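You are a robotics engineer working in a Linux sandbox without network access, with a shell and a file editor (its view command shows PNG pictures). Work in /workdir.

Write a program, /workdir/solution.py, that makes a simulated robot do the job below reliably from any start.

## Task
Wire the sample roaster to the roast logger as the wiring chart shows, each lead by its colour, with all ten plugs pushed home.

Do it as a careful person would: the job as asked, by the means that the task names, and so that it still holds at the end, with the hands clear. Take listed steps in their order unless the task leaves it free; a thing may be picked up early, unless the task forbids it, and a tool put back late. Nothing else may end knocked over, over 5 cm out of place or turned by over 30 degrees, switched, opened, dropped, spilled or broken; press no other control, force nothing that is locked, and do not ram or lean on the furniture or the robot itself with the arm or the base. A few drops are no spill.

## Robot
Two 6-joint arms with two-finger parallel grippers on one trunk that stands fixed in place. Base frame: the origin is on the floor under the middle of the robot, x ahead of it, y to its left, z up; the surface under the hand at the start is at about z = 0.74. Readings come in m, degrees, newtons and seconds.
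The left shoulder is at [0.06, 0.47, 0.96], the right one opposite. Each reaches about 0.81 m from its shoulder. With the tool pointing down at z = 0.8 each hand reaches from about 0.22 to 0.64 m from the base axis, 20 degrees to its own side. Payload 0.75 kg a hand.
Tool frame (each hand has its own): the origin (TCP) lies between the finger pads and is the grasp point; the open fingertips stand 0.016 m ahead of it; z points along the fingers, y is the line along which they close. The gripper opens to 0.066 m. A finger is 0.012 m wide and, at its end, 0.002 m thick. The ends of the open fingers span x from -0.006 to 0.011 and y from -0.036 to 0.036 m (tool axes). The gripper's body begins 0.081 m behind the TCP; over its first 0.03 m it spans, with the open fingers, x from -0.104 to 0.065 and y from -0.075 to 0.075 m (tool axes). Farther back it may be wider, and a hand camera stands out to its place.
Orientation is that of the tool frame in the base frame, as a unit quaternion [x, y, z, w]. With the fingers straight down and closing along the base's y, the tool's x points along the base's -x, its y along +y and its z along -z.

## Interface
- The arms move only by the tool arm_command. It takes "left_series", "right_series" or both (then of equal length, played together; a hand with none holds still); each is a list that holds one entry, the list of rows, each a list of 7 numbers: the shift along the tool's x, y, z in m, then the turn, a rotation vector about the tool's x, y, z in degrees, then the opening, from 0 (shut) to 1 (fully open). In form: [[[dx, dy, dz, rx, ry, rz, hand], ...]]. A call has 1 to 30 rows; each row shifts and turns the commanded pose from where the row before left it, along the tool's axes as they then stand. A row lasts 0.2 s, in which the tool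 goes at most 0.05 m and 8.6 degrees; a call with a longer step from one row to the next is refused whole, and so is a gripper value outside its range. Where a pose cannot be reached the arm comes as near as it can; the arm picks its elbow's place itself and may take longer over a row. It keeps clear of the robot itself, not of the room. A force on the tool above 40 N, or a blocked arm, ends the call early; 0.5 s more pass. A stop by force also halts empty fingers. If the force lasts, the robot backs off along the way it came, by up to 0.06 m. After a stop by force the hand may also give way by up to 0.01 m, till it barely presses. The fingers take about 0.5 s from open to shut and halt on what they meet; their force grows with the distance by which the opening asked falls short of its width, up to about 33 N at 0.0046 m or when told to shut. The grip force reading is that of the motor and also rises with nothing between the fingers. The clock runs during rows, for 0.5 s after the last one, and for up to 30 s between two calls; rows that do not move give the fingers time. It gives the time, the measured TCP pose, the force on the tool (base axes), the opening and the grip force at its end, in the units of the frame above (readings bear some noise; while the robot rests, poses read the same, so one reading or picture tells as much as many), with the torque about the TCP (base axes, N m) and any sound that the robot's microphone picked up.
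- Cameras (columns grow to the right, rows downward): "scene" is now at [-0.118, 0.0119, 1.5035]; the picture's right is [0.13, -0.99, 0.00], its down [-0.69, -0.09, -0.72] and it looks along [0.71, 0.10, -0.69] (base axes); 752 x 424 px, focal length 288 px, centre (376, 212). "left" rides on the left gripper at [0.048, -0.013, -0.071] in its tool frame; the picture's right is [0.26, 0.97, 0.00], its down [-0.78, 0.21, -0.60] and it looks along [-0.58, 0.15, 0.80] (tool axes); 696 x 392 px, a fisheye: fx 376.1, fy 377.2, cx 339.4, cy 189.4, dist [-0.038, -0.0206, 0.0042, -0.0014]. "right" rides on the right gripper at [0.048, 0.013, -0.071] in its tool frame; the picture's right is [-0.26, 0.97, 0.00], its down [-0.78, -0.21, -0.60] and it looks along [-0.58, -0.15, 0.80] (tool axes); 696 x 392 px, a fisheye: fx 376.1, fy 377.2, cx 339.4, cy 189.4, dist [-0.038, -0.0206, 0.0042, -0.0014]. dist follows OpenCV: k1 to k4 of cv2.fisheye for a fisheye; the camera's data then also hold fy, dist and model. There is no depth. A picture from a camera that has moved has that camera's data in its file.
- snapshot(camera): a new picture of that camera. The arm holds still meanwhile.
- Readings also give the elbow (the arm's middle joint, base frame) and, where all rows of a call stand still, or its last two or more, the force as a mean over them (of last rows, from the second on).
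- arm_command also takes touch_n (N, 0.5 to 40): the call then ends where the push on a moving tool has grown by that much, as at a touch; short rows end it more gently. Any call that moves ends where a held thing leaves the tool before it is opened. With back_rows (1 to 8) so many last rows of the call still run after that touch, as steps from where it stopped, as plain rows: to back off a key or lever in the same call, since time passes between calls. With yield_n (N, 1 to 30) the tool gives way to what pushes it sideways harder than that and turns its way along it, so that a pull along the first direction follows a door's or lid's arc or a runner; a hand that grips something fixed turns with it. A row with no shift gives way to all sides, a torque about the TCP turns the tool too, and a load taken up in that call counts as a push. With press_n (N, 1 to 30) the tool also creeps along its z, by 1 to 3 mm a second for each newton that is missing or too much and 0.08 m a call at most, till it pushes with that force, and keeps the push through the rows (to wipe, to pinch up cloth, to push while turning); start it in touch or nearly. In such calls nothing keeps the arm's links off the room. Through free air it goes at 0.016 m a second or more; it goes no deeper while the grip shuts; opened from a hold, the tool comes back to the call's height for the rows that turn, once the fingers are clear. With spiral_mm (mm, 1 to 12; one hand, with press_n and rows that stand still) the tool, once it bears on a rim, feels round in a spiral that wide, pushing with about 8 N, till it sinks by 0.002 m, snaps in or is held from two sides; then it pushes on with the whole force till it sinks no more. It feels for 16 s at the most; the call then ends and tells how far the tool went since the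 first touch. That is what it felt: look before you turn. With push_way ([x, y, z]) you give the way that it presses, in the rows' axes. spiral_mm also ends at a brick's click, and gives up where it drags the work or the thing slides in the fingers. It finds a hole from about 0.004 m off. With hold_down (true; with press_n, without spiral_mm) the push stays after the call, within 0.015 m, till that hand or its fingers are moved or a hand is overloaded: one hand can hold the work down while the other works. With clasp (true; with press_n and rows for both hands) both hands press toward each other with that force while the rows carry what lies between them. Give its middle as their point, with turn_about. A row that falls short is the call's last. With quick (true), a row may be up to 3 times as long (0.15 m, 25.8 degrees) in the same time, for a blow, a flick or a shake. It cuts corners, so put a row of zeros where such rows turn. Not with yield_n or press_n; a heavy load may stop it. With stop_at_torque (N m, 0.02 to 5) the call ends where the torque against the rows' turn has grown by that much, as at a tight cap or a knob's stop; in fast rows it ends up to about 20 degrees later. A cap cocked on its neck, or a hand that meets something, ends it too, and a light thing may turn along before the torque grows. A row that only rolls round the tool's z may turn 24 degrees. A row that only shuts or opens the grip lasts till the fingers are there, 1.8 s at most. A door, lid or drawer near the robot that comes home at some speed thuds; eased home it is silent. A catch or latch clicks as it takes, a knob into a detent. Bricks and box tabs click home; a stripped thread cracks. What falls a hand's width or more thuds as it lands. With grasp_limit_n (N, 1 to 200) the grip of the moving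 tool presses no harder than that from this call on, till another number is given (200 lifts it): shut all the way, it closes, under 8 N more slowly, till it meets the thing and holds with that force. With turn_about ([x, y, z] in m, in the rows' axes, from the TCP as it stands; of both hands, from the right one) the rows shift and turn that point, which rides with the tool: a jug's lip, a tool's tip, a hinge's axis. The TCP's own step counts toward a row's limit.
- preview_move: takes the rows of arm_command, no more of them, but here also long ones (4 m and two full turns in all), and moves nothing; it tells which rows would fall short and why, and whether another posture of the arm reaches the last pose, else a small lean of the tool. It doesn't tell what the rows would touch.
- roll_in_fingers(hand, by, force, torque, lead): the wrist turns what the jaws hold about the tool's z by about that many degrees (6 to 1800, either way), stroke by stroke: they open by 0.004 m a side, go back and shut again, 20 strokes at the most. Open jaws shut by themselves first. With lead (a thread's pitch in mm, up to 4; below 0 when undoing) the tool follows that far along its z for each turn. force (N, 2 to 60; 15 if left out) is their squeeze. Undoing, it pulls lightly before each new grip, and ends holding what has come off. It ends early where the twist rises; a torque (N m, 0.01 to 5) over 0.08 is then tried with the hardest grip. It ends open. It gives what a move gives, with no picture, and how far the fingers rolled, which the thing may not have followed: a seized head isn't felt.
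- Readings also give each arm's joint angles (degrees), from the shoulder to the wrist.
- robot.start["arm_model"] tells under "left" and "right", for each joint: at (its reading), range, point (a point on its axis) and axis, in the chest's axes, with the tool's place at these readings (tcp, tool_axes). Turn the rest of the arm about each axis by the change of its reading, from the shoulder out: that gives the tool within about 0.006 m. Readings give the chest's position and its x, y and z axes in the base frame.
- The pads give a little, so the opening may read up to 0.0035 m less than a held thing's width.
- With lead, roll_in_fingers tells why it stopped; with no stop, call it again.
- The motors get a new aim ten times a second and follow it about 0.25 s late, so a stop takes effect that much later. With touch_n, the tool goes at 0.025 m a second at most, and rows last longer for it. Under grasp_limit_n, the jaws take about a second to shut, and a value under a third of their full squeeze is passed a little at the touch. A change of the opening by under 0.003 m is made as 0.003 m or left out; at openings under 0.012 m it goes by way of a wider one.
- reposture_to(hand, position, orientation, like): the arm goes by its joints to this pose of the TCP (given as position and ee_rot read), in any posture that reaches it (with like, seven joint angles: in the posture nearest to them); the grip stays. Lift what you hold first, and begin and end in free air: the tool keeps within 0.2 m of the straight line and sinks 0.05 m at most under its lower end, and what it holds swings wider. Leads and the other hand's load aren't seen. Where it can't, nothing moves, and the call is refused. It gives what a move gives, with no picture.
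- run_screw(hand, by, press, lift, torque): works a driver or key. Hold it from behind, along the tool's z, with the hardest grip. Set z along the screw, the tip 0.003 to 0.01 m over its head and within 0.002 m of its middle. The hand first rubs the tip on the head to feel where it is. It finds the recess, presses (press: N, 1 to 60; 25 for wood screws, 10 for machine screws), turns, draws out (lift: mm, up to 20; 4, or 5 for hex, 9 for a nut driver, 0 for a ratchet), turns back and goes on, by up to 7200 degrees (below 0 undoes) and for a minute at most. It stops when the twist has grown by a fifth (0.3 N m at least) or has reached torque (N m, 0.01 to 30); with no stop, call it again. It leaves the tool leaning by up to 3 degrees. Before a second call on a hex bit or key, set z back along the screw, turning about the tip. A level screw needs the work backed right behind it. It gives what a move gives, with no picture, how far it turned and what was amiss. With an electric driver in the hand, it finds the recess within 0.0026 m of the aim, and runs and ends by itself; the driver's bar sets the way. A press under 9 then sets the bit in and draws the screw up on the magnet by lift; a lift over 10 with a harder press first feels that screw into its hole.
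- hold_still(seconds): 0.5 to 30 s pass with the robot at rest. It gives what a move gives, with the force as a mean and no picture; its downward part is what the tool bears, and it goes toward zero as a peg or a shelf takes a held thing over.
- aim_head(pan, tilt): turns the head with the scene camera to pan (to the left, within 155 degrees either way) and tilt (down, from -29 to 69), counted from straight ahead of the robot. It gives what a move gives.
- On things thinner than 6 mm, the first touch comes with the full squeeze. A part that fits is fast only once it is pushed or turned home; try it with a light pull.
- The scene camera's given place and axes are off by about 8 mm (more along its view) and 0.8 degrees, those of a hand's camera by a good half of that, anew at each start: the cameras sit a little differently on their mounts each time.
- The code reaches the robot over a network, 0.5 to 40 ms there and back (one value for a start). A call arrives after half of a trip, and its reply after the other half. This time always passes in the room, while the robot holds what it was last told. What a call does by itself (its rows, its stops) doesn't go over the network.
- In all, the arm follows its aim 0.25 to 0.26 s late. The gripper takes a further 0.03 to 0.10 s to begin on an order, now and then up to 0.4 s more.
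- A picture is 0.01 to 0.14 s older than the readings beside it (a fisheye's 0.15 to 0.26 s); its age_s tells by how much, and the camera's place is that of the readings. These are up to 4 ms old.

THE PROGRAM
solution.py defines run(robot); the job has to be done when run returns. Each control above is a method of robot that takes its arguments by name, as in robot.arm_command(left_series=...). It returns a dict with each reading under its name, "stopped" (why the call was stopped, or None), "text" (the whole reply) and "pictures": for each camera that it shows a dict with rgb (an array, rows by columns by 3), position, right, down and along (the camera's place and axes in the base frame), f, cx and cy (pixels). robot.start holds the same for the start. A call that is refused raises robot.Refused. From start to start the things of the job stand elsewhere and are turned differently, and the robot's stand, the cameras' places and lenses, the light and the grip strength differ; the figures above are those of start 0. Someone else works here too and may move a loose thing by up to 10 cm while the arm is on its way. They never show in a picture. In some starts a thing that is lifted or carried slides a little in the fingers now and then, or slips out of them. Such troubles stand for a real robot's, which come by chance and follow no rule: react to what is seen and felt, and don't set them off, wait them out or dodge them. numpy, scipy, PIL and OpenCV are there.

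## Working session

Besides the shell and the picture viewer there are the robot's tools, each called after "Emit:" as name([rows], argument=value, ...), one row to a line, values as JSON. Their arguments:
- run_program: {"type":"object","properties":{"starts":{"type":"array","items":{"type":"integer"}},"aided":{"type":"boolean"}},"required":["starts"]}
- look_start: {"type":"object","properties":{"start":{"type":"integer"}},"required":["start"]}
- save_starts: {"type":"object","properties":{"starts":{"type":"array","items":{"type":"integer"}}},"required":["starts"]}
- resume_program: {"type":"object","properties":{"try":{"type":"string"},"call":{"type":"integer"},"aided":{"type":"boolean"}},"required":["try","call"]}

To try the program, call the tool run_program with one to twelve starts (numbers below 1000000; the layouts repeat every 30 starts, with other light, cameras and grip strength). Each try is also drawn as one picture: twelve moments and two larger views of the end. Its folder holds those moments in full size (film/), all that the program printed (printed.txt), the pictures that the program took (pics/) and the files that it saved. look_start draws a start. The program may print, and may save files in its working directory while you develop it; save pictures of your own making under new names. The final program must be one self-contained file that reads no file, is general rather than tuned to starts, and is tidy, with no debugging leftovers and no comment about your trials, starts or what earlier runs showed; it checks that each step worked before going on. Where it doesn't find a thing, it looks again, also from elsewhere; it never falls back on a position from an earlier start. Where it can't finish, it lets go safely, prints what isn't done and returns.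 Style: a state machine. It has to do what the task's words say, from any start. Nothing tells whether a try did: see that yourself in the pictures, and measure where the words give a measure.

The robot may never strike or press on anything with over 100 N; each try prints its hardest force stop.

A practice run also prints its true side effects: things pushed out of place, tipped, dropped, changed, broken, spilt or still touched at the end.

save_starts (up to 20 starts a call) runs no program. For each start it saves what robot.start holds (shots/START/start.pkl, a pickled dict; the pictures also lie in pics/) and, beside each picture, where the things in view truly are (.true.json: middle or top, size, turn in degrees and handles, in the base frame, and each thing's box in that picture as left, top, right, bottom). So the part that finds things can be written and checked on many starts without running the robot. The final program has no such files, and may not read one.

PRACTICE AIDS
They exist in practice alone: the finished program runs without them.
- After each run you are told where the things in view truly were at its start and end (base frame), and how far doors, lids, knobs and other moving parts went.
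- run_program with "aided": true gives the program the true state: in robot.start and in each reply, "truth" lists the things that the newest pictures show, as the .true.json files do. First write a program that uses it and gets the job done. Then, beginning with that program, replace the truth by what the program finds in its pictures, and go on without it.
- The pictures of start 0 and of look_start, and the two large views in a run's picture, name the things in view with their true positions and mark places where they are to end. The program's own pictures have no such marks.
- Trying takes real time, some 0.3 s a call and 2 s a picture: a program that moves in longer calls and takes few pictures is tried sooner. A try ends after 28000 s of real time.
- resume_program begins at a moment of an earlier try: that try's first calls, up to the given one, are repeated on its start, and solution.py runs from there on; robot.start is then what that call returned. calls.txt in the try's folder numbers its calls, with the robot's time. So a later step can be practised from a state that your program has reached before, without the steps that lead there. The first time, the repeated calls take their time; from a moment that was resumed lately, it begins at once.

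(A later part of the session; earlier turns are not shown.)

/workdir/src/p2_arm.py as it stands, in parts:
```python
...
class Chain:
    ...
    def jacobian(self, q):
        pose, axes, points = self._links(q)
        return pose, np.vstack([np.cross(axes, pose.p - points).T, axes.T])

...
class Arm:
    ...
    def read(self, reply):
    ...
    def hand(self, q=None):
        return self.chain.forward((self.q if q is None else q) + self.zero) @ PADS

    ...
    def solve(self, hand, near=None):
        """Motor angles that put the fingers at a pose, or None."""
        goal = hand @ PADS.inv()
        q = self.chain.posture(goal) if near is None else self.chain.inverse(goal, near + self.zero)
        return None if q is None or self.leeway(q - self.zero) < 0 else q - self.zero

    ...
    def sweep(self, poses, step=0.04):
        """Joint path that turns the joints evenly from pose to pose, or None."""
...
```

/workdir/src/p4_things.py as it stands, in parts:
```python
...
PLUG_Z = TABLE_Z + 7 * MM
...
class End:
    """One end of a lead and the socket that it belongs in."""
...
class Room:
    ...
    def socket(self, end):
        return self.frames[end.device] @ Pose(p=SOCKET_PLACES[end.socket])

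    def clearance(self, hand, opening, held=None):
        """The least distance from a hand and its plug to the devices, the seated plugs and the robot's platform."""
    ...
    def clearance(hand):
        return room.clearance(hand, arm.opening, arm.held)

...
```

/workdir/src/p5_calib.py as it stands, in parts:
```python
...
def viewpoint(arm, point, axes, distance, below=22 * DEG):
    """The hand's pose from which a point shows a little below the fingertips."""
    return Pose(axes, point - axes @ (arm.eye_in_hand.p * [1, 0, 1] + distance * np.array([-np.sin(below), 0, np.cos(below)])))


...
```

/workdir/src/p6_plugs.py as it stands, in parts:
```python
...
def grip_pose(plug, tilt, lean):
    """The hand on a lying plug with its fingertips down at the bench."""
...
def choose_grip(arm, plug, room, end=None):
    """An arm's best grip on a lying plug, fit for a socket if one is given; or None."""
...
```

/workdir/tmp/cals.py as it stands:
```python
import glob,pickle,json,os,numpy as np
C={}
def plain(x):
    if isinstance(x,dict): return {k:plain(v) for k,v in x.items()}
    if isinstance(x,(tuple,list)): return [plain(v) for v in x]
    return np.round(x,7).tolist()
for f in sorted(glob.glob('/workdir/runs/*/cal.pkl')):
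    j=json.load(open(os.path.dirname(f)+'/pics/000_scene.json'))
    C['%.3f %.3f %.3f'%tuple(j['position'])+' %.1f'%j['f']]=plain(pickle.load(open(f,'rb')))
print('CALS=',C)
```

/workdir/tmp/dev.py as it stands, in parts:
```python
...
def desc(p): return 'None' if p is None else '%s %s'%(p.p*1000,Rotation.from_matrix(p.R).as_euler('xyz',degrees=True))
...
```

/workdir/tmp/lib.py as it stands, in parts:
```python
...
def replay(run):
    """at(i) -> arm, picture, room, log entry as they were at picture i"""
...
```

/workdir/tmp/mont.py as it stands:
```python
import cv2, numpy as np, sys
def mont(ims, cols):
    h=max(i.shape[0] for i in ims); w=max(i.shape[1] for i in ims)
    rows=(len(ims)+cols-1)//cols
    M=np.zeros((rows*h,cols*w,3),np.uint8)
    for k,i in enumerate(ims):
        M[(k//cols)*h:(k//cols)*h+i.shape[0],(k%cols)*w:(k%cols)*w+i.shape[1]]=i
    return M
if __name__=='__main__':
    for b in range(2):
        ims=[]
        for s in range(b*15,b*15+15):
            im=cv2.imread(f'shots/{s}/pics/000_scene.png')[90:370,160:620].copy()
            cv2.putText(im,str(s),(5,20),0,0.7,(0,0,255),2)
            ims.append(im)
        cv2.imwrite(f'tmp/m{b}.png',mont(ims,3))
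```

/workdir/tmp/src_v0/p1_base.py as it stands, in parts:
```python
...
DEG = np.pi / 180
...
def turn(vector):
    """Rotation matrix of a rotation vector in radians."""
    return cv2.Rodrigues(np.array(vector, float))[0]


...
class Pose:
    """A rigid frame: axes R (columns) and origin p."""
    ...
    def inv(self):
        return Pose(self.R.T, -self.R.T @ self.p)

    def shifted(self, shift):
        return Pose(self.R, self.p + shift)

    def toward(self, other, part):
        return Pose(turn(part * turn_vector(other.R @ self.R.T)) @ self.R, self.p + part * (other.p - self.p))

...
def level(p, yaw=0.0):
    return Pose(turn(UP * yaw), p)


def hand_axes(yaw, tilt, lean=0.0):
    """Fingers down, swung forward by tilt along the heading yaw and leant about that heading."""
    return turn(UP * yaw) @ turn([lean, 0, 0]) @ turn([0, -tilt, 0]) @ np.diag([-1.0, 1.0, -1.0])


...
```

```bash
cd /workdir; for r in 024_start0 024_start1 024_start12 024_start13; do echo == $r; grep -B7 "TROUBLE the fingers" runs/$r/notes.txt | grep "grip\|sight_plug\|creep\|TROUBLE\| grasp" | cut -c1-150 | awk '/sight_plug/{s=$0;next} /creep/{c=$0;next} /grip/{g=$0;next} /TROUBLE/{print n, g, s, c, $0} /grasp/{n=$1" "$4" "$7}' | tr -s ' ' | cut -c1-260; grep rms runs/$r/notes.txt; done
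```

```text
== 024_start0
155 green AIR grip left False 26 -24 0.025 sight_plug [505.2 457.1 745.7] [-1.8 3.1 86.4] #34 1.00 0.98 creep 10: (-1.3 0.3 -0.9) (-1.0 -0.2 -0.9) (-0.8 -0.5 -0.8) #34 TROUBLE the fingers shut at 15 mm
176 green AIR grip left False 32 -18 0.02 sight_plug [507.5 458.7 745.1] [ 1. 0.8 86.6] #37 1.00 0.88 creep 9: (-6.6 -1.9 -0.8) (-2.2 -1.1 -0.1) (-2.0 -1.1 -0.6) #37 TROUBLE the fingers shut at 15 mm
196 green AIR grip left False 26 -24 0.025 sight_plug [506.7 458. 745.7] [-1.6 2.8 85.8] #40 1.00 0.92 creep 10: (-1.5 -0.2 0.3) (-0.6 0.1 0.0) (-0.4 -0.1 -0.1) #40 TROUBLE the fingers shut at 15 mm
625 green AIR grip left False 26 -24 0.02 sight_plug [509.3 468.3 745.6] [-2.3 2.2 88.2] #92 0.93 0.93 creep 8: (-4.3 -1.7 -1.3) (-2.7 -3.2 -2.1) (0.8 -1.6 -1.2) #92 TROUBLE the fingers shut at 18 mm
644 green AIR grip left False 26 -24 0.02 sight_plug [513.3 471.1 745.6] [-1.8 2.7 79.1] #95 0.99 0.97 creep 9: (-3.6 0.0 1.6) (-1.5 0.4 0.5) (0.2 -0.1 -0.4) #95 TROUBLE the fingers shut at 15 mm
     roaster [5, 5, 4, 4, 3, 5, 3] rms 0.36 [531.8 305.2 782.5] 1.2 [ 0.   0.2  0.1 -2.7  1.8 -2.6]
     logger [5, 4, 4, 4, 3, 5, 5] rms 0.20 [539.  -25.  782.5] -0.4 [ 0.   0.4  0.1 -3.3  0.6  2. ]
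== 024_start1
45 red M1 grip right False 20 24 0.025 sight_plug [ 484.1 -425.3 745.5] [ 1.8 4.1 -82.7] #22 1.00 1.00 creep 10: (-0.3 0.1 0.6) (0.2 0.6 0.3) (0.6 1.0 0.2) #22 TROUBLE the fingers shut at 15 mm
66 red M1 grip right False 20 24 0.025 sight_plug [ 488. -424.5 745.5] [ 2.2 4.6 -83.1] #25 0.97 0.97 creep 10: (-0.7 -0.3 -0.2) (-0.1 0.7 -0.6) (0.4 1.1 -0.6) #25 TROUBLE the fingers shut at 15 mm
579 blue M2 grip right False 32 -24 0.025 sight_plug [ 239.9 -322.3 745.8] [ -0.2 1.4 -70.8] #87 0.98 0.98 creep 9: (-3.1 -0.4 0.2) (-2.2 0.1 0.1) (-2.0 0.4 0.1) #87 TROUBLE the fingers shut at 16 mm
599 blue M2 grip right False 32 -24 0.025 sight_plug [ 240.3 -321.9 745.5] [ -1.1 1.7 -69.5] #90 0.96 0.96 creep 8: (-3.6 0.2 -0.1) (-3.2 0.5 -0.1) (-3.1 0.7 -0.1) #90 TROUBLE the fingers shut at 15 mm
     roaster [5, 5, 5, 4, 4, 4, 3] rms 0.17 [492.4  99.3 782.5] 0.7 [-0.   0.3 -0.2 -0.8 -1.3  0.6]
     logger [5, 4, 5, 5, 3, 4, 4] rms 0.41 [ 487.3 -224.3  782.6] -0.9 [ 0.1  0.6 -0.3 -3.2  1.  -1.1]
== 024_start12
51 green AIR grip left False 32 -24 0.025 sight_plug [509. 278.4 745.5] [-1.7 2. 86.2] #24 1.00 1.00 creep 9: (-2.9 0.6 0.6) (-1.5 0.0 0.0) (-1.5 -0.1 -0.1) #24 TROUBLE the fingers shut at 15 mm
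71 green AIR grip left False 32 -24 0.025 sight_plug [509.2 278.3 745.5] [-1.5 2.1 84.5] #27 1.00 1.00 creep 11: (-3.0 0.3 0.3) (-1.9 0.6 -0.0) (-1.9 0.5 -0.1) #27 TROUBLE the fingers shut at 16 mm
93 green AIR grip left False 32 -24 0.025 sight_plug [508. 278.3 745.6] [-1.9 2.2 83.9] #30 0.99 0.98 creep 11: (-2.3 0.6 0.6) (-1.5 0.8 0.5) (-1.5 0.5 0.3) #30 TROUBLE the fingers shut at 16 mm
115 red DRUM grip left False 32 -12 0.025 sight_plug [461.9 199.4 744.8] [-0.8 1.6 91.2] #33 1.00 1.00 creep 5: (-17.4 -1.1 1.2) (-16.7 -0.8 0.3) (-17.0 -0.9 1.4) #33 TROUBLE the fingers shut at 0 mm
308 white T1 grip right False 32 0 0.025 sight_plug [ 407.9 -185.1 746.3] [ -0.5 1.4 -89.9] #57 1.00 creep 4: (-17.0 0.7 1.1) (-17.0 0.8 1.5) (-17.1 0.8 1.5) #57 TROUBLE the fingers shut at 0 mm
     roaster [5, 5, 5, 4, 4, 4, 3] rms 0.24 [533.  183.3 782.5] -0.9 [-0.1  0.2 -0.2  3.8 -0.5  2.6]
     logger [5, 4, 4, 4, 3, 4, 3] rms 0.20 [ 526.1 -111.6  782.5] 0.2 [-0.   0.1  0.3  1.1  1.8 -2.4]
== 024_start13
156 green T3 grip right False 32 0 0.025 sight_plug [ 411. -156.3 745.7] [ -0.4 2.1 -78.2] #31 1.00 1.00 creep 6: (-15.9 0.8 0.6) (-15.3 1.4 1.0) (-15.4 1.0 2.1) #31 TROUBLE the fingers shut at 0 mm
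236 green AIR grip left False 32 -24 0.025 sight_plug [550.6 391.8 745.8] [-1.4 1.7 73.9] #41 1.00 0.98 creep 10: (-2.2 0.6 -0.4) (-1.4 -1.0 -0.5) (-1.1 -1.4 -0.2) #41 TROUBLE the fingers shut at 15 mm
257 green AIR grip left False 32 -24 0.025 sight_plug [554.9 391.2 745.5] [-1.4 1.2 72.7] #44 1.00 0.99 creep 10: (-2.1 -0.3 -0.5) (-1.6 -1.3 -0.7) (-1.4 -1.8 -0.8) #44 TROUBLE the fingers shut at 15 mm
521 blue M2 grip right False 32 -24 0.025 sight_plug [ 262.9 -210.6 745.4] [ 0.4 1.7 -50.5] #75 1.00 1.00 creep 9: (-2.6 0.5 -0.1) (-1.3 -0.2 -0.3) (-1.2 -0.0 -0.2) #75 TROUBLE the fingers shut at 15 mm
     roaster [5, 5, 5, 4, 3, 4, 5] rms 0.18 [539.9 185.3 782.5] -0.6 [-0.2  0.1 -0.   3.3 -2.3  2.2]
     logger [5, 5, 4, 4, 3, 4, 4] rms 0.22 [ 526.7 -117.2  782.5] -0.5 [ 0.1  0.6 -0.8 -0.7  4.2  5.7]
```

```bash
cd /workdir && for r in 024_start0 024_start1 024_start12 024_start13; do echo == $r; grep -B2 -A1 "  press" runs/$r/notes.txt | grep -v "creep\|release\|^--\| insert" | sed 's/\[.stopped in row.*/STOP/; s/\[.heard: snap.*stopped.*/SNAP+STOP/; s/.*TEXT//; s/heard: //' | awk '/press/{print t, $0; t=""; next}{t=t $0}' | sed -E 's/\(([-0-9.]+) [-0-9.]+ [-0-9.]+ ([0-9]+)N\)/\1@\2/g' | tr -s ' ' | cut -c1-170; done; grep -n "red plug for DRUM" -A2 runs/024_start1/notes.txt | grep "\->" | head -4; grep "\->" runs/024_start1/notes.txt | head -3
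```

```text
== 024_start0
 91 ['snap'] press 5: 4.9@22 5.2@22 6.9@25 12.1@24 12.3@39 q [ 46. 51. 61. -16. 52. 54.] #23
 146 ['snap'] press 5: 2.2@10 4.6@20 6.4@21 10.4@26 10.7@38 q [ 40. 38. 94. -45. 36. 78.] #30
 265 ['snap'] 266 STOP press 6: 6.1@12 9.6@22 11.1@25 12.1@34 15.8@34 15.4@8 q [ 51. 58. 50. -25. 55. 62.] #46
 321 ['snap'] 323 STOP press 5: 5.1@18 5.9@21 9.5@17 11.1@32 10.7@4 q [ 38. 36. 98. -50. 39. 77.] #53
 380 ['snap'] press 5: 3.9@16 5.9@16 7.3@18 11.1@21 11.5@35 q [ 45. 44. 80. -35. 39. 71.] #60
 439 ['snap'] press 5: 4.8@13 8.6@14 10.6@23 14.9@27 15.2@33 q [ 22. 29. 113. -64. 33. 75.] #67
 497 ['snap'] 498 STOP press 6: 3.6@27 6.8@16 9.5@26 11.2@34 15.5@35 15.1@7 q [ 51. 60. 48. -19. 42. 67.] #74
 554 ['snap'] press 6: 3.8@12 7.6@15 8.8@21 13.5@18 14.1@27 14.2@34 q [ 32. 32. 106. -56. 33. 79.] #81
 616 ['snap'] 617 STOP press 7: 4.6@23 5.5@24 9.5@21 11.2@34 12.0@36 15.7@33 15.6@8 q [ 53. 66. 39. -19. 37. 72.] #88
 716 ['snap'] press 6: 8.6@11 10.2@17 11.7@19 15.3@18 16.1@30 16.3@37 q [ 3. 28. 117. 87. 24. -62.] #101
== 024_start1
 136 ['snap'] press 5: 3.0@15 4.9@18 6.9@21 10.0@28 10.2@37 q [ 33. 29. 104. -24. 38. 53.] #31
 196 ['snap'] press 6: 8.5@14 9.2@17 9.6@23 11.3@28 14.9@25 15.0@30 q [ 46. 36. 96. -43. 35. 80.] #38
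 257 ['snap'] press 5: 8.0@14 9.4@17 10.6@26 14.4@23 14.6@33 q [ 41. 31. 104. -41. 35. 75.] #45
 332 ['snap'] press 6: 5.3@16 9.0@16 10.3@24 11.1@27 15.0@22 15.2@34 q [ 47. 36. 97. -45. 40. 82.] #55
 392 ['snap'] press 5: 7.0@10 9.1@18 10.0@24 14.5@21 14.7@29 q [ 44. 34. 101. -50. 38. 81.] #62
 451 ['snap'] press 6: 4.4@13 7.9@12 9.0@21 10.1@26 14.2@20 14.4@30 q [ 51. 41. 86. -41. 40. 81.] #69
 510 ['snap'] press 6: 3.3@13 7.5@14 9.0@21 10.3@28 14.2@27 14.4@36 q [ 49. 38. 92. -40. 36. 84.] #76
 570 ['snap'] press 5: 2.0@20 3.9@23 6.1@29 10.4@25 10.6@33 q [ 54. 48. 72. -37. 47. 78.] #83
 667 ['snap'] press 5: 4.7@12 6.2@17 10.1@17 10.9@27 11.0@31 q [ 33. 26. 116. -56. 33. 79.] #96
== 024_start12
 181 ['snap'] press 5: 2.8@13 5.4@22 6.2@30 10.3@18 10.5@29 q [ 48. 47. 74. -40. 42. 69.] #39
 238 ['snap'] press 4: 5.5@16 6.9@19 11.4@19 11.6@32 q [ 44. 41. 86. -43. 40. 73.] #46
 298 ['snap'] 300 STOP press 6: 4.6@17 8.2@18 10.0@29 13.6@24 14.6@35 14.9@9 q [ 43. 47. 70. -19. 48. 55.] #53
 374 STOP press 5: 4.7@11 8.6@26 10.0@31 10.7@39 10.5@8 q [ 54. 58. 49. -31. 55. 69.] #63
 close_on 0.0132 [-0.4 -0. 10.7] [180. -33.8 180. ] #64 395 STOP press 5: 10.8@6 10.7@24 10.9@25 10.9@26 10.9@3 q [ 54. 60. 48. -35. 56. 71.] #64
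 close_on 0.0130 [ 0.1 -0. 9.8] [180. -33.9 180. ] #65 419 SNAP+STOP press 7: 10.4@20 10.5@20 10.7@29 10.8@37 11.0@29 11.3@29 14.7@4 q [ 54. 60. 48. -35. 55. 71.] #65
 478 ['snap'] 480 STOP press 6: 7.5@14 9.2@23 9.5@23 13.1@19 14.1@32 14.1@4 q [ 42. 39. 90. -47. 39. 68.] #72
 538 ['snap'] 540 STOP press 6: 6.2@14 10.1@24 11.1@29 15.2@23 15.8@35 15.7@3 q [ 50. 50. 67. -35. 44. 73.] #79
 600 ['snap'] press 5: 8.1@12 9.3@18 9.9@22 14.4@18 14.9@28 q [ 34. 33. 103. -59. 37. 69.] #86
 660 ['snap'] press 4: 6.3@21 7.5@25 11.5@26 11.6@37 q [ 39. 37. 94. -45. 36. 72.] #93
 719 ['snap'] press 5: 3.4@25 5.4@22 9.0@19 9.9@32 10.1@35 q [ 44. 42. 86. -45. 35. 72.] #100
 814 ['snap'] press 5: 8.1@14 9.5@19 10.8@22 14.8@23 15.0@34 q [ 37. 35. 100. -54. 33. 71.] #111
== 024_start13
 86 ['snap'] press 5: 7.5@13 9.3@22 12.6@20 14.2@24 14.4@36 q [ 38. 38. 92. -39. 33. 63.] #20
 147 ['snap'] press 5: 4.3@20 8.3@19 9.7@32 14.3@27 14.7@34 q [ 53. 58. 52. -32. 50. 64.] #27
 225 ['snap'] 228 STOP press 10: 4.3@15 7.2@15 8.8@26 9.9@33 10.1@34 11.6@29 17.2@34 18.6@38 22.2@35 24.5@6 q [ 46. 43. 82. -40. 35. 69.] #37
 331 ['snap'] press 5: 8.4@15 10.0@14 12.3@18 15.4@28 15.4@35 q [ 36. 35. 97. -50. 36. 67.] #50
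 390 ['snap'] press 5: 3.4@17 5.1@19 6.4@29 10.6@22 10.7@37 q [ 43. 40. 87. -41. 38. 64.] #57
 449 ['snap'] press 6: 3.8@19 4.9@20 6.6@27 9.9@22 10.8@34 10.9@36 q [ 49. 48. 76. -47. 42. 76.] #64
 511 ['snap'] press 6: 4.1@20 5.3@24 6.7@29 10.1@21 10.9@34 10.9@39 q [ 43. 42. 84. -41. 38. 68.] #71
 593 ['snap'] 597 STOP press 8: 5.1@19 6.2@22 7.2@26 11.3@27 12.8@33 14.3@32 17.2@33 19.6@2 q [ 39. 36. 95. -45. 34. 65.] #81
 658 ['snap'] press 5: 8.6@13 9.5@18 11.2@19 15.3@25 15.5@34 q [ 33. 34. 102. -58. 38. 69.] #88
 717 ['snap'] 718 STOP press 6: 5.0@21 7.9@18 9.8@26 11.3@32 15.0@29 14.8@7 q [ 50. 50. 68. -33. 43. 64.] #95
7:    -> the red plug for DRUM [418.  179.5 747. ] [ 0.  0. 95.]
12:    -> the red plug for DRUM [418.  179.5 747. ] [ 0.  0. 95.]
17:    -> the red plug for DRUM [418.  179.5 747. ] [ 0.  0. 95.]
22-    -> the red plug for M1 [ 488.  -420.5  747. ] [  0.   0. -80.]
    -> the red plug for DRUM [418.  179.5 747. ] [ 0.  0. 95.]
    -> the red plug for DRUM [418.  179.5 747. ] [ 0.  0. 95.]
    -> the red plug for DRUM [418.  179.5 747. ] [ 0.  0. 95.]
```

View /workdir/runs/024_start1/film.png

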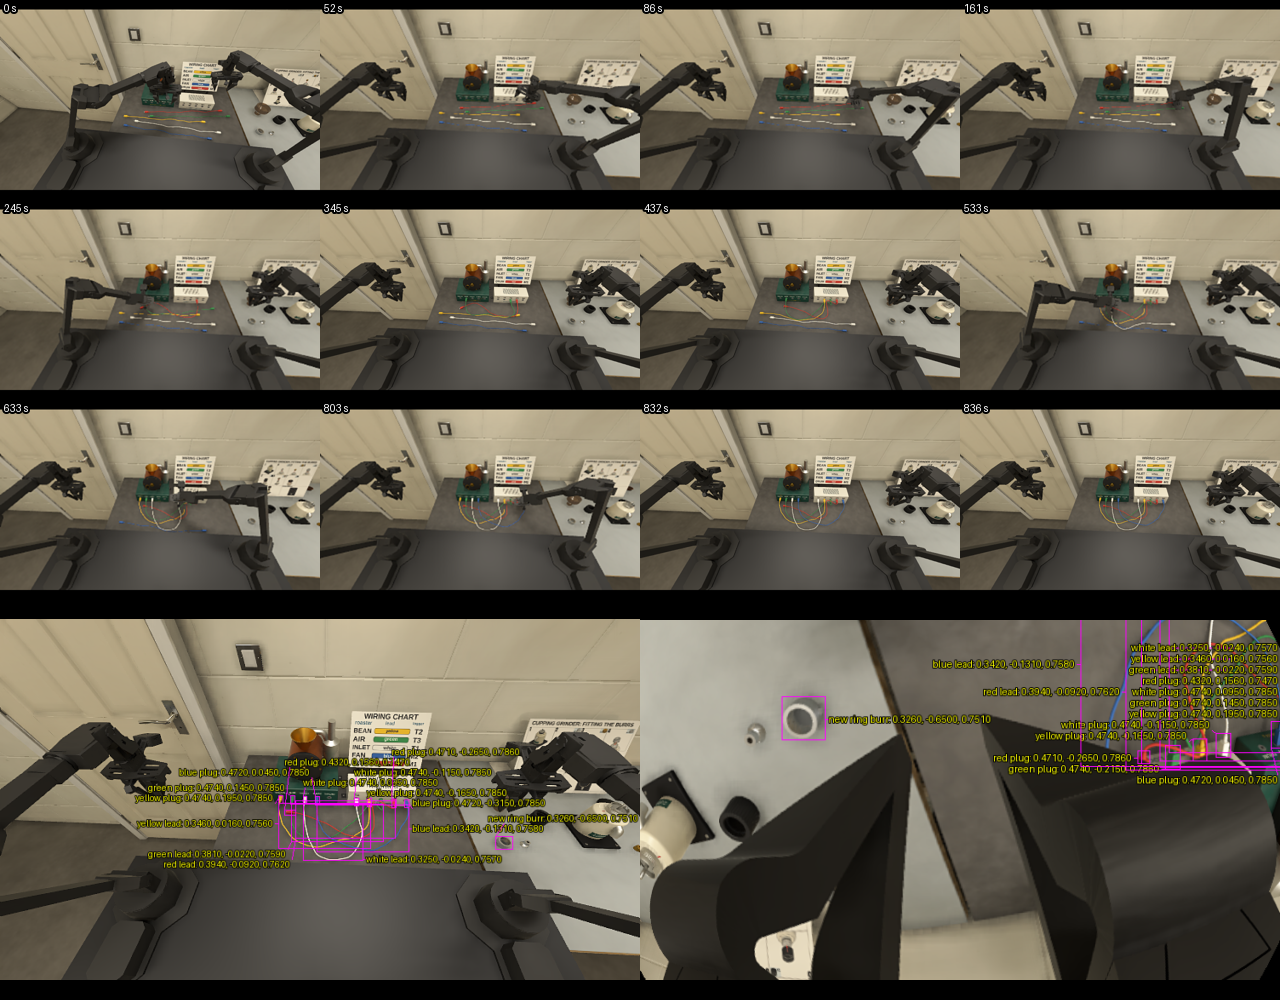

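```bash
cd /workdir/tmp; cat > an44.py <<'EOF'
from lib import *
D,at,E=replay('024_start1')
i=[k for k,l in enumerate(D['log']) if l['state']=='survey'][0]
_,p,room,l=at(i); a=at([k for k,l in enumerate(D['log']) if l['cam']=='left'][0])[0]; a.read(l['read'])
g=level([0.418,0.1795,PLUG_Z],95*DEG); end=End('red','roaster',4)
gr=choose_grip(a,g,room,end); print(gr,choose_grip(a,g,room)); a.opening=gr.opening
axes=hand_axes(g.yaw,gr.tilt,gr.lean); reach=g.p-a.chain.points[0]; easy=Pose(hand_axes(np.arctan2(reach[1], reach[0]), 15 * DEG))
print(a.q/DEG)
for part in (0,.25,.5,.75,1):
    h=viewpoint(a,g.p,Pose(axes).toward(easy,part).R,0.2,19*DEG); q=a.solve(h); print(part,desc(h),None if q is None else q/DEG,room.clearance(h,a.opening))
    if q is not None: print('   ',np.array([room.clearance(a.hand(q),a.opening)*1000 for q in a.sweep([h])]))
print(choose_grip(a,level([0.436,0.156,PLUG_Z],109*DEG),room))
# friction share
TF=np.array([0.44,2.0,0.97,0.16,0.12,0.16])
D,at,E=replay('024_start12'); a,p,room,l=at(63)
for dy in (0,0.1,-0.1):
  for tilt in (26,32,38,44,50,56):
    held=grip_pose(level([0,0,PLUG_Z]),tilt*DEG,0).inv()@level([0,0,PLUG_Z]); o=[]
    for roll in (-16,-8,0,8,16,24,32):
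        q=a.solve(room.socket(End('white','logger',0)).shifted([0,dy,0])@Pose(turn([roll*DEG,0,0]),[-0.017,0,0])@held.inv())
        if q is None: o.append('   -    '); continue
        J=a.chain.jacobian(q+a.zero)[1]; qd=np.linalg.solve(J,[1,0,0,0,0,0]); f=np.linalg.solve(J.T,TF*np.sign(qd))[:3]
        o.append('%2.0f(%2.0f,%2.0f)'%(np.linalg.norm(f+[15,0,0]),q[2]/DEG,q[4]/DEG))
    print(dy,tilt,*o)
EOF
python3 an44.py
```

```text
Grip(cost=12, tilt=0.5585053606381855, lean=-0.20943951023931956, opening=0.025) Grip(cost=12, tilt=0.5585053606381855, lean=-0.20943951023931956, opening=0.025)
[ -1.2 -29.3 123.4   1.8  86.7  -1.7]
0 [407.   99.2 831.6] [-165.9   31.2  -77.6] [ 56.2  56.8  47.3 -23.8 100.8 155. ] 0.0468544618417743
    [202.8 211.8 220.4 228.6 207.7 186.9 165.7 144.3 120.8  96.1  73.   51.5  32.7  21.4   8.7  -4.2  -2.9   0.6   6.4  14.6  25.1  34.8  46.9]
0.25 [373.3 114.7 833.8] [-173.5   31.3 -115.1] [ 60.3  40.2  78.2 -29.1  78.3 133.7] 0.09798401286562393
    [198.6 203.6 208.6 213.5 205.3 182.7 160.3 138.5 117.4  97.1  78.8  64.3  55.8  53.6  55.   59.   65.4  74.4  85.9  98. ]
0.5 [354.3 146.  839.5] [-179.6   27.5 -151.6] [ 59.6  26.  101.6 -33.   57.2 107.5] 0.08897841016293928
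    [195.4 197.7 200.5 203.5 199.1 176.8 155.5 136.2 119.7 105.   87.6  75.5  70.9  78.8  94.   89. ]
0.75 [356.4 182.4 846.6] [178.2  21.3 173.9] [ 51.8  15.5 115.6 -26.3  39.4  65.3] 0.09831279399275657
    [193.7 195.8 199.6 183.7 150.9 118.6  90.3  75.4  83.1  98.3]
1 [378.9 211.2 852.8] [180.   15.  140.9] [ 39.1  13.4 115.7   0.8  37.1  -0.6] 0.06461249174138126
    [194.4 196.5 191.3 155.5 121.7  93.   75.2  59.9  64.6]
Grip(cost=18, tilt=0.5585053606381855, lean=-0.3141592653589793, opening=0.025)
0 26    -        -     36(43,59) 31(55,46) 28(64,34) 27(72,23) 26(78,13)
0 32    -     41(37,65) 32(51,52) 29(61,41) 28(69,30) 27(76,18)    -    
0 38    -     34(46,59) 30(57,48) 28(65,38) 27(72,27) 27(78,18) 28(83, 9)
0 44 37(41,65) 31(52,55) 28(61,46) 27(68,37) 26(75,28) 26(80,21) 26(85,16)
0 50 32(48,61) 29(57,53) 27(64,45) 26(71,38) 26(76,31) 25(81,26) 25(85,23)
0 56 30(53,59) 28(60,52) 27(67,46) 26(72,41) 25(77,36) 25(81,33) 24(85,31)
0.1 26    -        -        -        -        -        -     36(44,30)
0.1 32    -        -        -        -        -     42(37,39) 34(49,25)
0.1 38    -        -        -        -        -     38(41,36) 33(52,23)
0.1 44    -        -        -        -        -     36(44,35) 32(53,25)
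0.1 50    -        -        -        -        -     35(45,36) 31(53,29)
0.1 56    -        -        -        -        -        -     32(51,34)
-0.1 26 29(63,61) 27(70,51) 26(77,41) 26(83,31) 26(89,21) 25(94,12)    -    
-0.1 32 27(69,55) 26(76,46) 26(82,36) 26(88,26) 26(93,16)    -        -    
-0.1 38 26(74,52) 26(80,43) 25(86,33) 25(91,24) 26(96,15) 27(100, 8) 24(103, 8)
-0.1 44 25(79,49) 25(84,41) 25(90,33) 25(94,26) 25(98,19) 25(102,16) 23(105,17)
-0.1 50 25(83,48) 24(88,42) 24(92,35) 24(96,30) 24(100,26)    -     23(106,26)
-0.1 56 24(86,49) 24(90,44) 24(94,39) 24(98,35) 23(101,33)    -     23(106,34)
```

```bash
cd /workdir && ls && ls src tmp runs && wc -l src/*.py && cat build.sh && cat src/p1_base.py src/p2_arm.py
```

```text
build.sh
pics
runs
shots
solution.py
src
start0
tmp
runs:
002_start1
004_start0
005_start0
006_start0
007_start0
008_start0
009_start0
010_start0
011_start0
012_start0
013_start0
014_start1
014_start10
014_start13
014_start16
014_start19
014_start22
014_start24
014_start27
014_start29
014_start3
014_start5
014_start8
015_start0
015_start27
015_start8
016_start0
016_start13
016_start27
016_start8
017_start0
017_start13
017_start5
018_start0
018_start27
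018_start8
019_start27
020_start27
021_start27
022_start27
023_start27
024_start0
024_start1
024_start12
024_start13

src:
p1_base.py
p2_arm.py
p3_sight.py
p4_things.py
p5_calib.py
p6_plugs.py
p8_job.py

tmp:
__pycache__
a.png
an1.pkl
an1.py
an10.py
an11.py
an12.py
an13.py
an14.py
an2.pkl
an2.py
an20.py
an21.py
an22.py
an23.py
an24.py
an25.py
an26.py
an27.py
an28.py
an29.py
an3.py
an30.py
an31.py
an32.py
an4.py
an40.py
an41.py
an42.py
an43.py
an44.py
an5.py
an6.py
an7.py
an8.py
an9.py
b.png
cals.py
dev.py
e1.py
e10.py
e11.py
e12.py
e2.py
e3.py
e4.py
e5.py
e6.py
e7.py
e8.py
e9.py
full.py
geo.py
head.py
left0.png
left1.png
left2.png
lib.py
m0.png
m1.png
mont.py
pan.py
plot.py
right0.png
right1.png
right2.png
src_v0
sum.sh
view.py
  131 src/p1_base.py
  234 src/p2_arm.py
  117 src/p3_sight.py
  283 src/p4_things.py
  102 src/p5_calib.py
  248 src/p6_plugs.py
  238 src/p8_job.py
 1353 total
#!/bin/bash
cd /workdir; for f in src/p*.py; do cat $f; echo; echo; done > solution.py
if [ -n "$1" ]; then python3 tmp/cals.py >> solution.py; cat tmp/dev.py tmp/$1.py >> solution.py; fi
"""Wire the sample roaster to the roast logger as the wiring chart shows."""

import itertools
from dataclasses import dataclass, field

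import cv2
import numpy as np
from scipy import ndimage
from scipy.optimize import least_squares
from scipy.spatial.transform import Rotation

MM = 1e-3
DEG = np.pi / 180
UP = np.array([0.0, 0.0, 1.0])
TABLE_Z = 0.74


# ---------------------------------------------------------------- geometry

def turn(vector):
    """Rotation matrix of a rotation vector in radians."""
    return cv2.Rodrigues(np.array(vector, float))[0]


def turn_vector(matrix):
    return Rotation.from_matrix(matrix).as_rotvec()


def unit(v):
    return v / np.maximum(np.linalg.norm(v, axis=-1, keepdims=True), 1e-12)


def orthonormal(matrix):
    u, _, vt = np.linalg.svd(matrix)
    return u @ vt


def wrap(angle):
    return (angle + np.pi) % (2 * np.pi) - np.pi


class Pose:
    """A rigid frame: axes R (columns) and origin p."""

    def __init__(self, R=None, p=(0, 0, 0)):
        self.R = np.eye(3) if R is None else R
        self.p = np.array(p, float)

    def __matmul__(self, other):
        return Pose(self.R @ other.R, self(other.p))

    def __call__(self, points):
        return np.asarray(points) @ self.R.T + self.p

    def inv(self):
        return Pose(self.R.T, -self.R.T @ self.p)

    def shifted(self, shift):
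        return Pose(self.R, self.p + shift)

    def toward(self, other, part):
        return Pose(turn(part * turn_vector(other.R @ self.R.T)) @ self.R, self.p + part * (other.p - self.p))

    def gap(self, other):
        """Distance and angle to another pose."""
        return np.linalg.norm(other.p - self.p), np.linalg.norm(turn_vector(other.R @ self.R.T))

    @property
    def yaw(self):
        return np.arctan2(self.R[1, 0], self.R[0, 0])


def level(p, yaw=0.0):
    return Pose(turn(UP * yaw), p)


def hand_axes(yaw, tilt, lean=0.0):
    """Fingers down, swung forward by tilt along the heading yaw and leant about that heading."""
    return turn(UP * yaw) @ turn([lean, 0, 0]) @ turn([0, -tilt, 0]) @ np.diag([-1.0, 1.0, -1.0])


def sample(image, pixels, outside=0.0):
    pixels = pixels.astype(np.float32)
    return cv2.remap(image, pixels[..., 0], pixels[..., 1], cv2.INTER_LINEAR,
                     borderMode=cv2.BORDER_CONSTANT, borderValue=(outside,) * 4)


class Picture:
    """A camera picture with its lens model and the camera's stated pose."""

    def __init__(self, data):
        self.rgb = np.asarray(data["rgb"], np.float32)
        self.pose = Pose(orthonormal(np.array([data["right"], data["down"], data["along"]], float).T),
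                         data["position"])
        self.focal = np.array([data["f"], data.get("fy", data["f"])])
        self.centre = np.array([data["cx"], data["cy"]])
        self.dist = data.get("dist")

    def _stretch(self, angle):
        k, a = self.dist, angle * angle
        return 1 + a * (k[0] + a * (k[1] + a * (k[2] + a * k[3])))

    def pixels(self, points):
        """Pixels of points given in the camera's frame."""
        if self.dist is None:
            return points[..., :2] / points[..., 2:] * self.focal + self.centre
        radius = np.maximum(np.linalg.norm(points[..., :2], axis=-1, keepdims=True), 1e-12)
        angle = np.arctan2(radius, points[..., 2:])
        return points[..., :2] / radius * angle * self._stretch(np.minimum(angle, 1.3)) * self.focal + self.centre

    def project(self, eye, points):
        return self.pixels((np.asarray(points) - eye.p) @ eye.R)

    def rays(self, pixels):
        flat = (np.asarray(pixels, float) - self.centre) / self.focal
        if self.dist is None:
            return unit(np.concatenate([flat, np.ones_like(flat[..., :1])], -1))
        angle = radius = np.linalg.norm(flat, axis=-1, keepdims=True)
        for _ in range(8):
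            angle = radius / self._stretch(np.minimum(angle, 1.3))
        return np.concatenate([unit(flat) * np.sin(angle), np.cos(angle)], -1)

    def on_level(self, eye, pixels, height):
        rays = self.rays(pixels) @ eye.R.T
        return eye.p + rays * (height - eye.p[2]) / rays[..., 2:]

    def holds(self, pixels, margin=2):
        size = np.array(self.rgb.shape[1::-1])
        return np.all((pixels > margin) & (pixels < size - 1 - margin), axis=-1)


# ---------------------------------------------------------------- arms

JOINTS = [0, 1, 3, 4, 5, 6]
DEAD_BAND = np.array([0.15, 0.85, 0.45, 0.25, 0.28, 0.22]) * DEG
STIFFNESS = np.array([2.3, 2.3, 2.3, 0.8, 0.8, 0.8]) / DEG
FULL_OPENING = 0.066
PADS = Pose(p=[2.9 * MM, 0, 1.6 * MM])  # the hand's frame, on the fingers' middle line, in the tool's


class Trouble(Exception):
    """A step did not come off."""


class Chain:
    """Kinematics of one arm, as its motors read it."""

    def __init__(self, model, chest):
        self.at = np.radians(model["at"])[JOINTS]
        self.limits = np.radians(model["range"])[JOINTS]
        self.points = chest(np.array(model["point"])[JOINTS])
        self.axes = unit(np.array(model["axis"])[JOINTS]) @ chest.R.T
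        self.tcp = chest @ Pose(orthonormal(np.array(model["tool_axes"]).T), model["tcp"])

    def _links(self, q):
        R, p, axes, points = np.eye(3), np.zeros(3), [], []
        for axis, point, angle in zip(self.axes, self.points, q - self.at):
            axes.append(R @ axis)
            points.append(R @ point + p)
            R = R @ turn(axis * angle)
            p = points[-1] - R @ point
        return Pose(R, p) @ self.tcp, np.array(axes), np.array(points)

    def forward(self, q):
        return self._links(q)[0]

    def jacobian(self, q):
        pose, axes, points = self._links(q)
        return pose, np.vstack([np.cross(axes, pose.p - points).T, axes.T])

    def inverse(self, goal, q):
        """Joint angles near q for a pose, or None."""
        for _ in range(30):
            pose, J = self.jacobian(q)
            error = np.r_[goal.p - pose.p, turn_vector(goal.R @ pose.R.T)]
            if np.abs(error).max() < 2e-5:
                return q
            step = np.linalg.solve(J.T @ J + 1e-6 * np.eye(6), J.T @ error)
            q = q + step * min(1, 0.4 / np.abs(step).max())
        return None

    def posture(self, goal):
        """Joint angles for a pose with the elbow up and the wrist bent downward, or None."""
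        wrist = goal(self.tcp.inv()(self.points[4]))
        reach = wrist - self.points[0]
        q = np.array([np.arctan2(reach[1], reach[0]) * self.axes[0, 2], 0.3, 1.5, 0, 0, 0])
        for _ in range(12):
            pose, axes, points = self._links(q)
            if np.linalg.norm(wrist - points[4]) < 1e-4:
                frame = np.array([axes[3], axes[4], np.cross(axes[3], axes[4])]).T
                q[3:] = Rotation.from_matrix(frame.T @ goal.R @ pose.R.T @ frame).as_euler("XYX")
                return self.inverse(goal, q * [1, 1, 1, 1, 1, np.sign(axes[3] @ axes[5])])
            q[:3] += np.clip(np.linalg.solve(np.cross(axes[:3], points[4] - points[:3]).T, wrist - points[4]), -0.5, 0.5)
        return None


class Arm:
    """Moves the true fingers: corrects the joints' zero errors and takes up their friction."""

    def __init__(self, robot, side):
        self.robot, self.side = robot, side
        self.sign = 1 if side == "left" else -1
        start = robot.start
        self.chain = Chain(start["arm_model"][side], Pose(np.array(start["chest axes"]).T, start["chest position"]))
        self.opening, self.held, self.snapped = FULL_OPENING, None, False
        self.read(start)
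        self.aim = self.q.copy()
        self.slack = np.zeros(6)
        self.zero = np.zeros(6)
        self.stated_mount = self.chain.forward(self.q).inv() @ Picture(start["pictures"][side]).pose
        self.mount = self.stated_mount
        self.light = None

    def read(self, reply):
        self.reply = reply
        rough = np.radians(reply[self.side + "_joint angles"])[JOINTS]
        pose = Pose(Rotation.from_quat(reply[self.side + "_ee_rot"]).as_matrix(), reply[self.side + "_position"])
        fine = self.chain.inverse(pose, rough)
        self.q = fine if fine is not None and np.abs(fine - rough).max() < DEG else rough
        self.width = reply[self.side + "_grip_width"]
        self.force = np.array(reply[self.side + "_wrist_force"])
        self.snapped |= "snap" in reply["text"].partition("heard:")[2]

    def eye(self, q=None):
        return self.chain.forward((self.q if q is None else q) + self.zero) @ self.mount

    def hand(self, q=None):
        return self.chain.forward((self.q if q is None else q) + self.zero) @ PADS

    @property
    def eye_in_hand(self):
        return PADS.inv() @ self.mount

    def solve(self, hand, near=None):
        """Motor angles that put the fingers at a pose, or None."""
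        goal = hand @ PADS.inv()
        q = self.chain.posture(goal) if near is None else self.chain.inverse(goal, near + self.zero)
        return None if q is None or self.leeway(q - self.zero) < 0 else q - self.zero

    def leeway(self, q):
        """How far a posture is from the joints' limits, a stretched elbow and a straight wrist."""
        if q is None:
            return -np.inf
        limits = self.chain.limits
        return min(np.min(q - limits[:, 0]) - 2 * DEG, np.min(limits[:, 1] - q) - 2 * DEG,
                   (q[2] - 24 * DEG) / 2, (q[4] - 8 * DEG) / 2)

    def plan(self, poses, start=None, step=0.03):
        """Joint path along straight lines through the poses, or None."""
        q = self.q if start is None else start
        here, path = self.hand(q), []
        for goal in poses:
            distance, angle = here.gap(goal)
            count = int(max(1, np.ceil(distance / step), np.ceil(angle / (7 * DEG))))
            for k in range(1, count + 1):
                nxt = self.solve(here.toward(goal, k / count), q)
                if nxt is None or np.abs(nxt - q).max() > 30 * DEG:
                    return None
                q = nxt
                path.append(q)
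            here = goal
        return path

    def sweep(self, poses, step=0.04):
        """Joint path that turns the joints evenly from pose to pose, or None."""
        path = [self.q]
        for goal in poses:
            q = self.solve(goal)
            if q is None:
                return None
            count = int(max(self.hand(path[-1]).gap(goal)[0] / step, np.abs(q - path[-1]).max() / (7 * DEG))) + 1
            path += list(np.linspace(path[-1], q, count + 1)[1:])
        return path[1:]

    def _rows(self, aims):
        rows, here = [], self.chain.forward(self.aim)
        for aim in aims:
            goal = self.chain.forward(aim)
            distance, angle = here.gap(goal)
            count = int(max(1, np.ceil(distance / 0.048), np.ceil(angle / (8.4 * DEG))))
            for nxt in [here.toward(goal, k / count) for k in range(1, count + 1)]:
                step = here.inv() @ nxt
                rows.append([*step.p, *turn_vector(step.R) / DEG])
                here = nxt
        return rows

    def send(self, rows, **options):
        grip = self.opening / FULL_OPENING
        rows = [[float(v) for v in row] + [grip] for row in rows]
        for k in range(0, len(rows), 30):
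            self.read(self.robot.arm_command(**{self.side + "_series": [rows[k:k + 30]]}, **options))
            if self.reply["stopped"]:
                break
        return self.reply["stopped"]

    def command(self, aims, rest=1, **options):
        """Give the motors these aims in turn; returns why the call was stopped, if it was."""
        before, lead = self.q, self.aim - self.slack
        stopped = self.send(self._rows(aims) + [np.zeros(6)] * rest, **options)
        self.aim = aims[-1]
        self.slack = np.clip(self.aim - lead - (self.q - before), -DEAD_BAND, DEAD_BAND)
        if stopped or "short by" in self.reply["text"]:
            self.resync()
        return stopped

    def resync(self):
        self.aim, self.slack = self.q.copy(), np.zeros(6)

    def follow(self, path, **options):
        """Run along a joint path, leading each joint by its friction."""
        bias, slack, last, aims = self.aim - self.slack - self.q, self.slack, self.q, []
        for q in path:
            moves = np.abs(q - last) > 0.07 * DEG
            slack = np.where(moves, np.sign(q - last) * DEAD_BAND, slack)
            last = np.where(moves, q, last)
            aims.append(last + slack + bias)
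        return self.command(aims, **options)

    def run(self, path, rest=1):
        if path is None:
            raise Trouble(f"the {self.side} arm has no way there")
        stopped = self.follow(path, rest=rest)
        if stopped:
            raise Trouble(f"the {self.side} arm was stopped: {stopped}")

    def go(self, *poses, step=0.03, rest=1):
        self.run(self.plan(poses, step=step), rest)

    def nudge(self, point, shift, twist=(0, 0, 0), force=(0, 0, 0)):
        """A small step about a point, with more force there; returns why it was stopped, if it was."""
        pose, J = self.chain.jacobian(self.q + self.zero)
        lever = point - pose.p
        step = np.linalg.solve(J, np.r_[shift - np.cross(twist, lever), twist])
        return self.command([self.aim + step + J.T @ np.r_[force, np.cross(lever, force)] / STIFFNESS])

    def creep(self, goal, tip, end, step, touch, lag=2.5 * MM):
        """Move a frame in the hand along the x axis of a goal frame, steering it on to that line.

        Even steps one way keep the joints sliding, which holds the line best. Ends at x = end or where,
        beyond x = touch, the hand falls behind; returns the tip's frame in the goal's.
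        """
        behind, off = 0.0, goal.inv() @ self.hand() @ tip
        for _ in range(int(1.3 * (end - off.p[0]) / step) + 6):
            if off.p[0] > end - 0.4 * step or behind > (lag if off.p[0] > touch else 3 * lag):
                break
            twist = turn_vector(off.R) * -0.4 * (off.p[0] < min(end - 2 * step, touch) - 3 * step)
            if self.nudge(goal(off.p), goal.R @ [step, *(-0.55 * off.p[1:])], goal.R @ twist):
                raise Trouble(f"the {self.side} arm was stopped: {self.reply['stopped']}")
            before, off = off, goal.inv() @ self.hand() @ tip
            behind = max(0.0, behind + 0.8 * step - (off.p[0] - before.p[0]))
        return off

    def relax(self):
        """Take the push off the fingers."""
        self.command([self.q], rest=2)
        self.resync()

    def set_opening(self, opening, rest=4):
        self.opening = opening
        return self.send([np.zeros(6)] * rest)

    def look(self):
        return Picture(self.robot.snapshot(camera=self.side)["pictures"][self.side])
```

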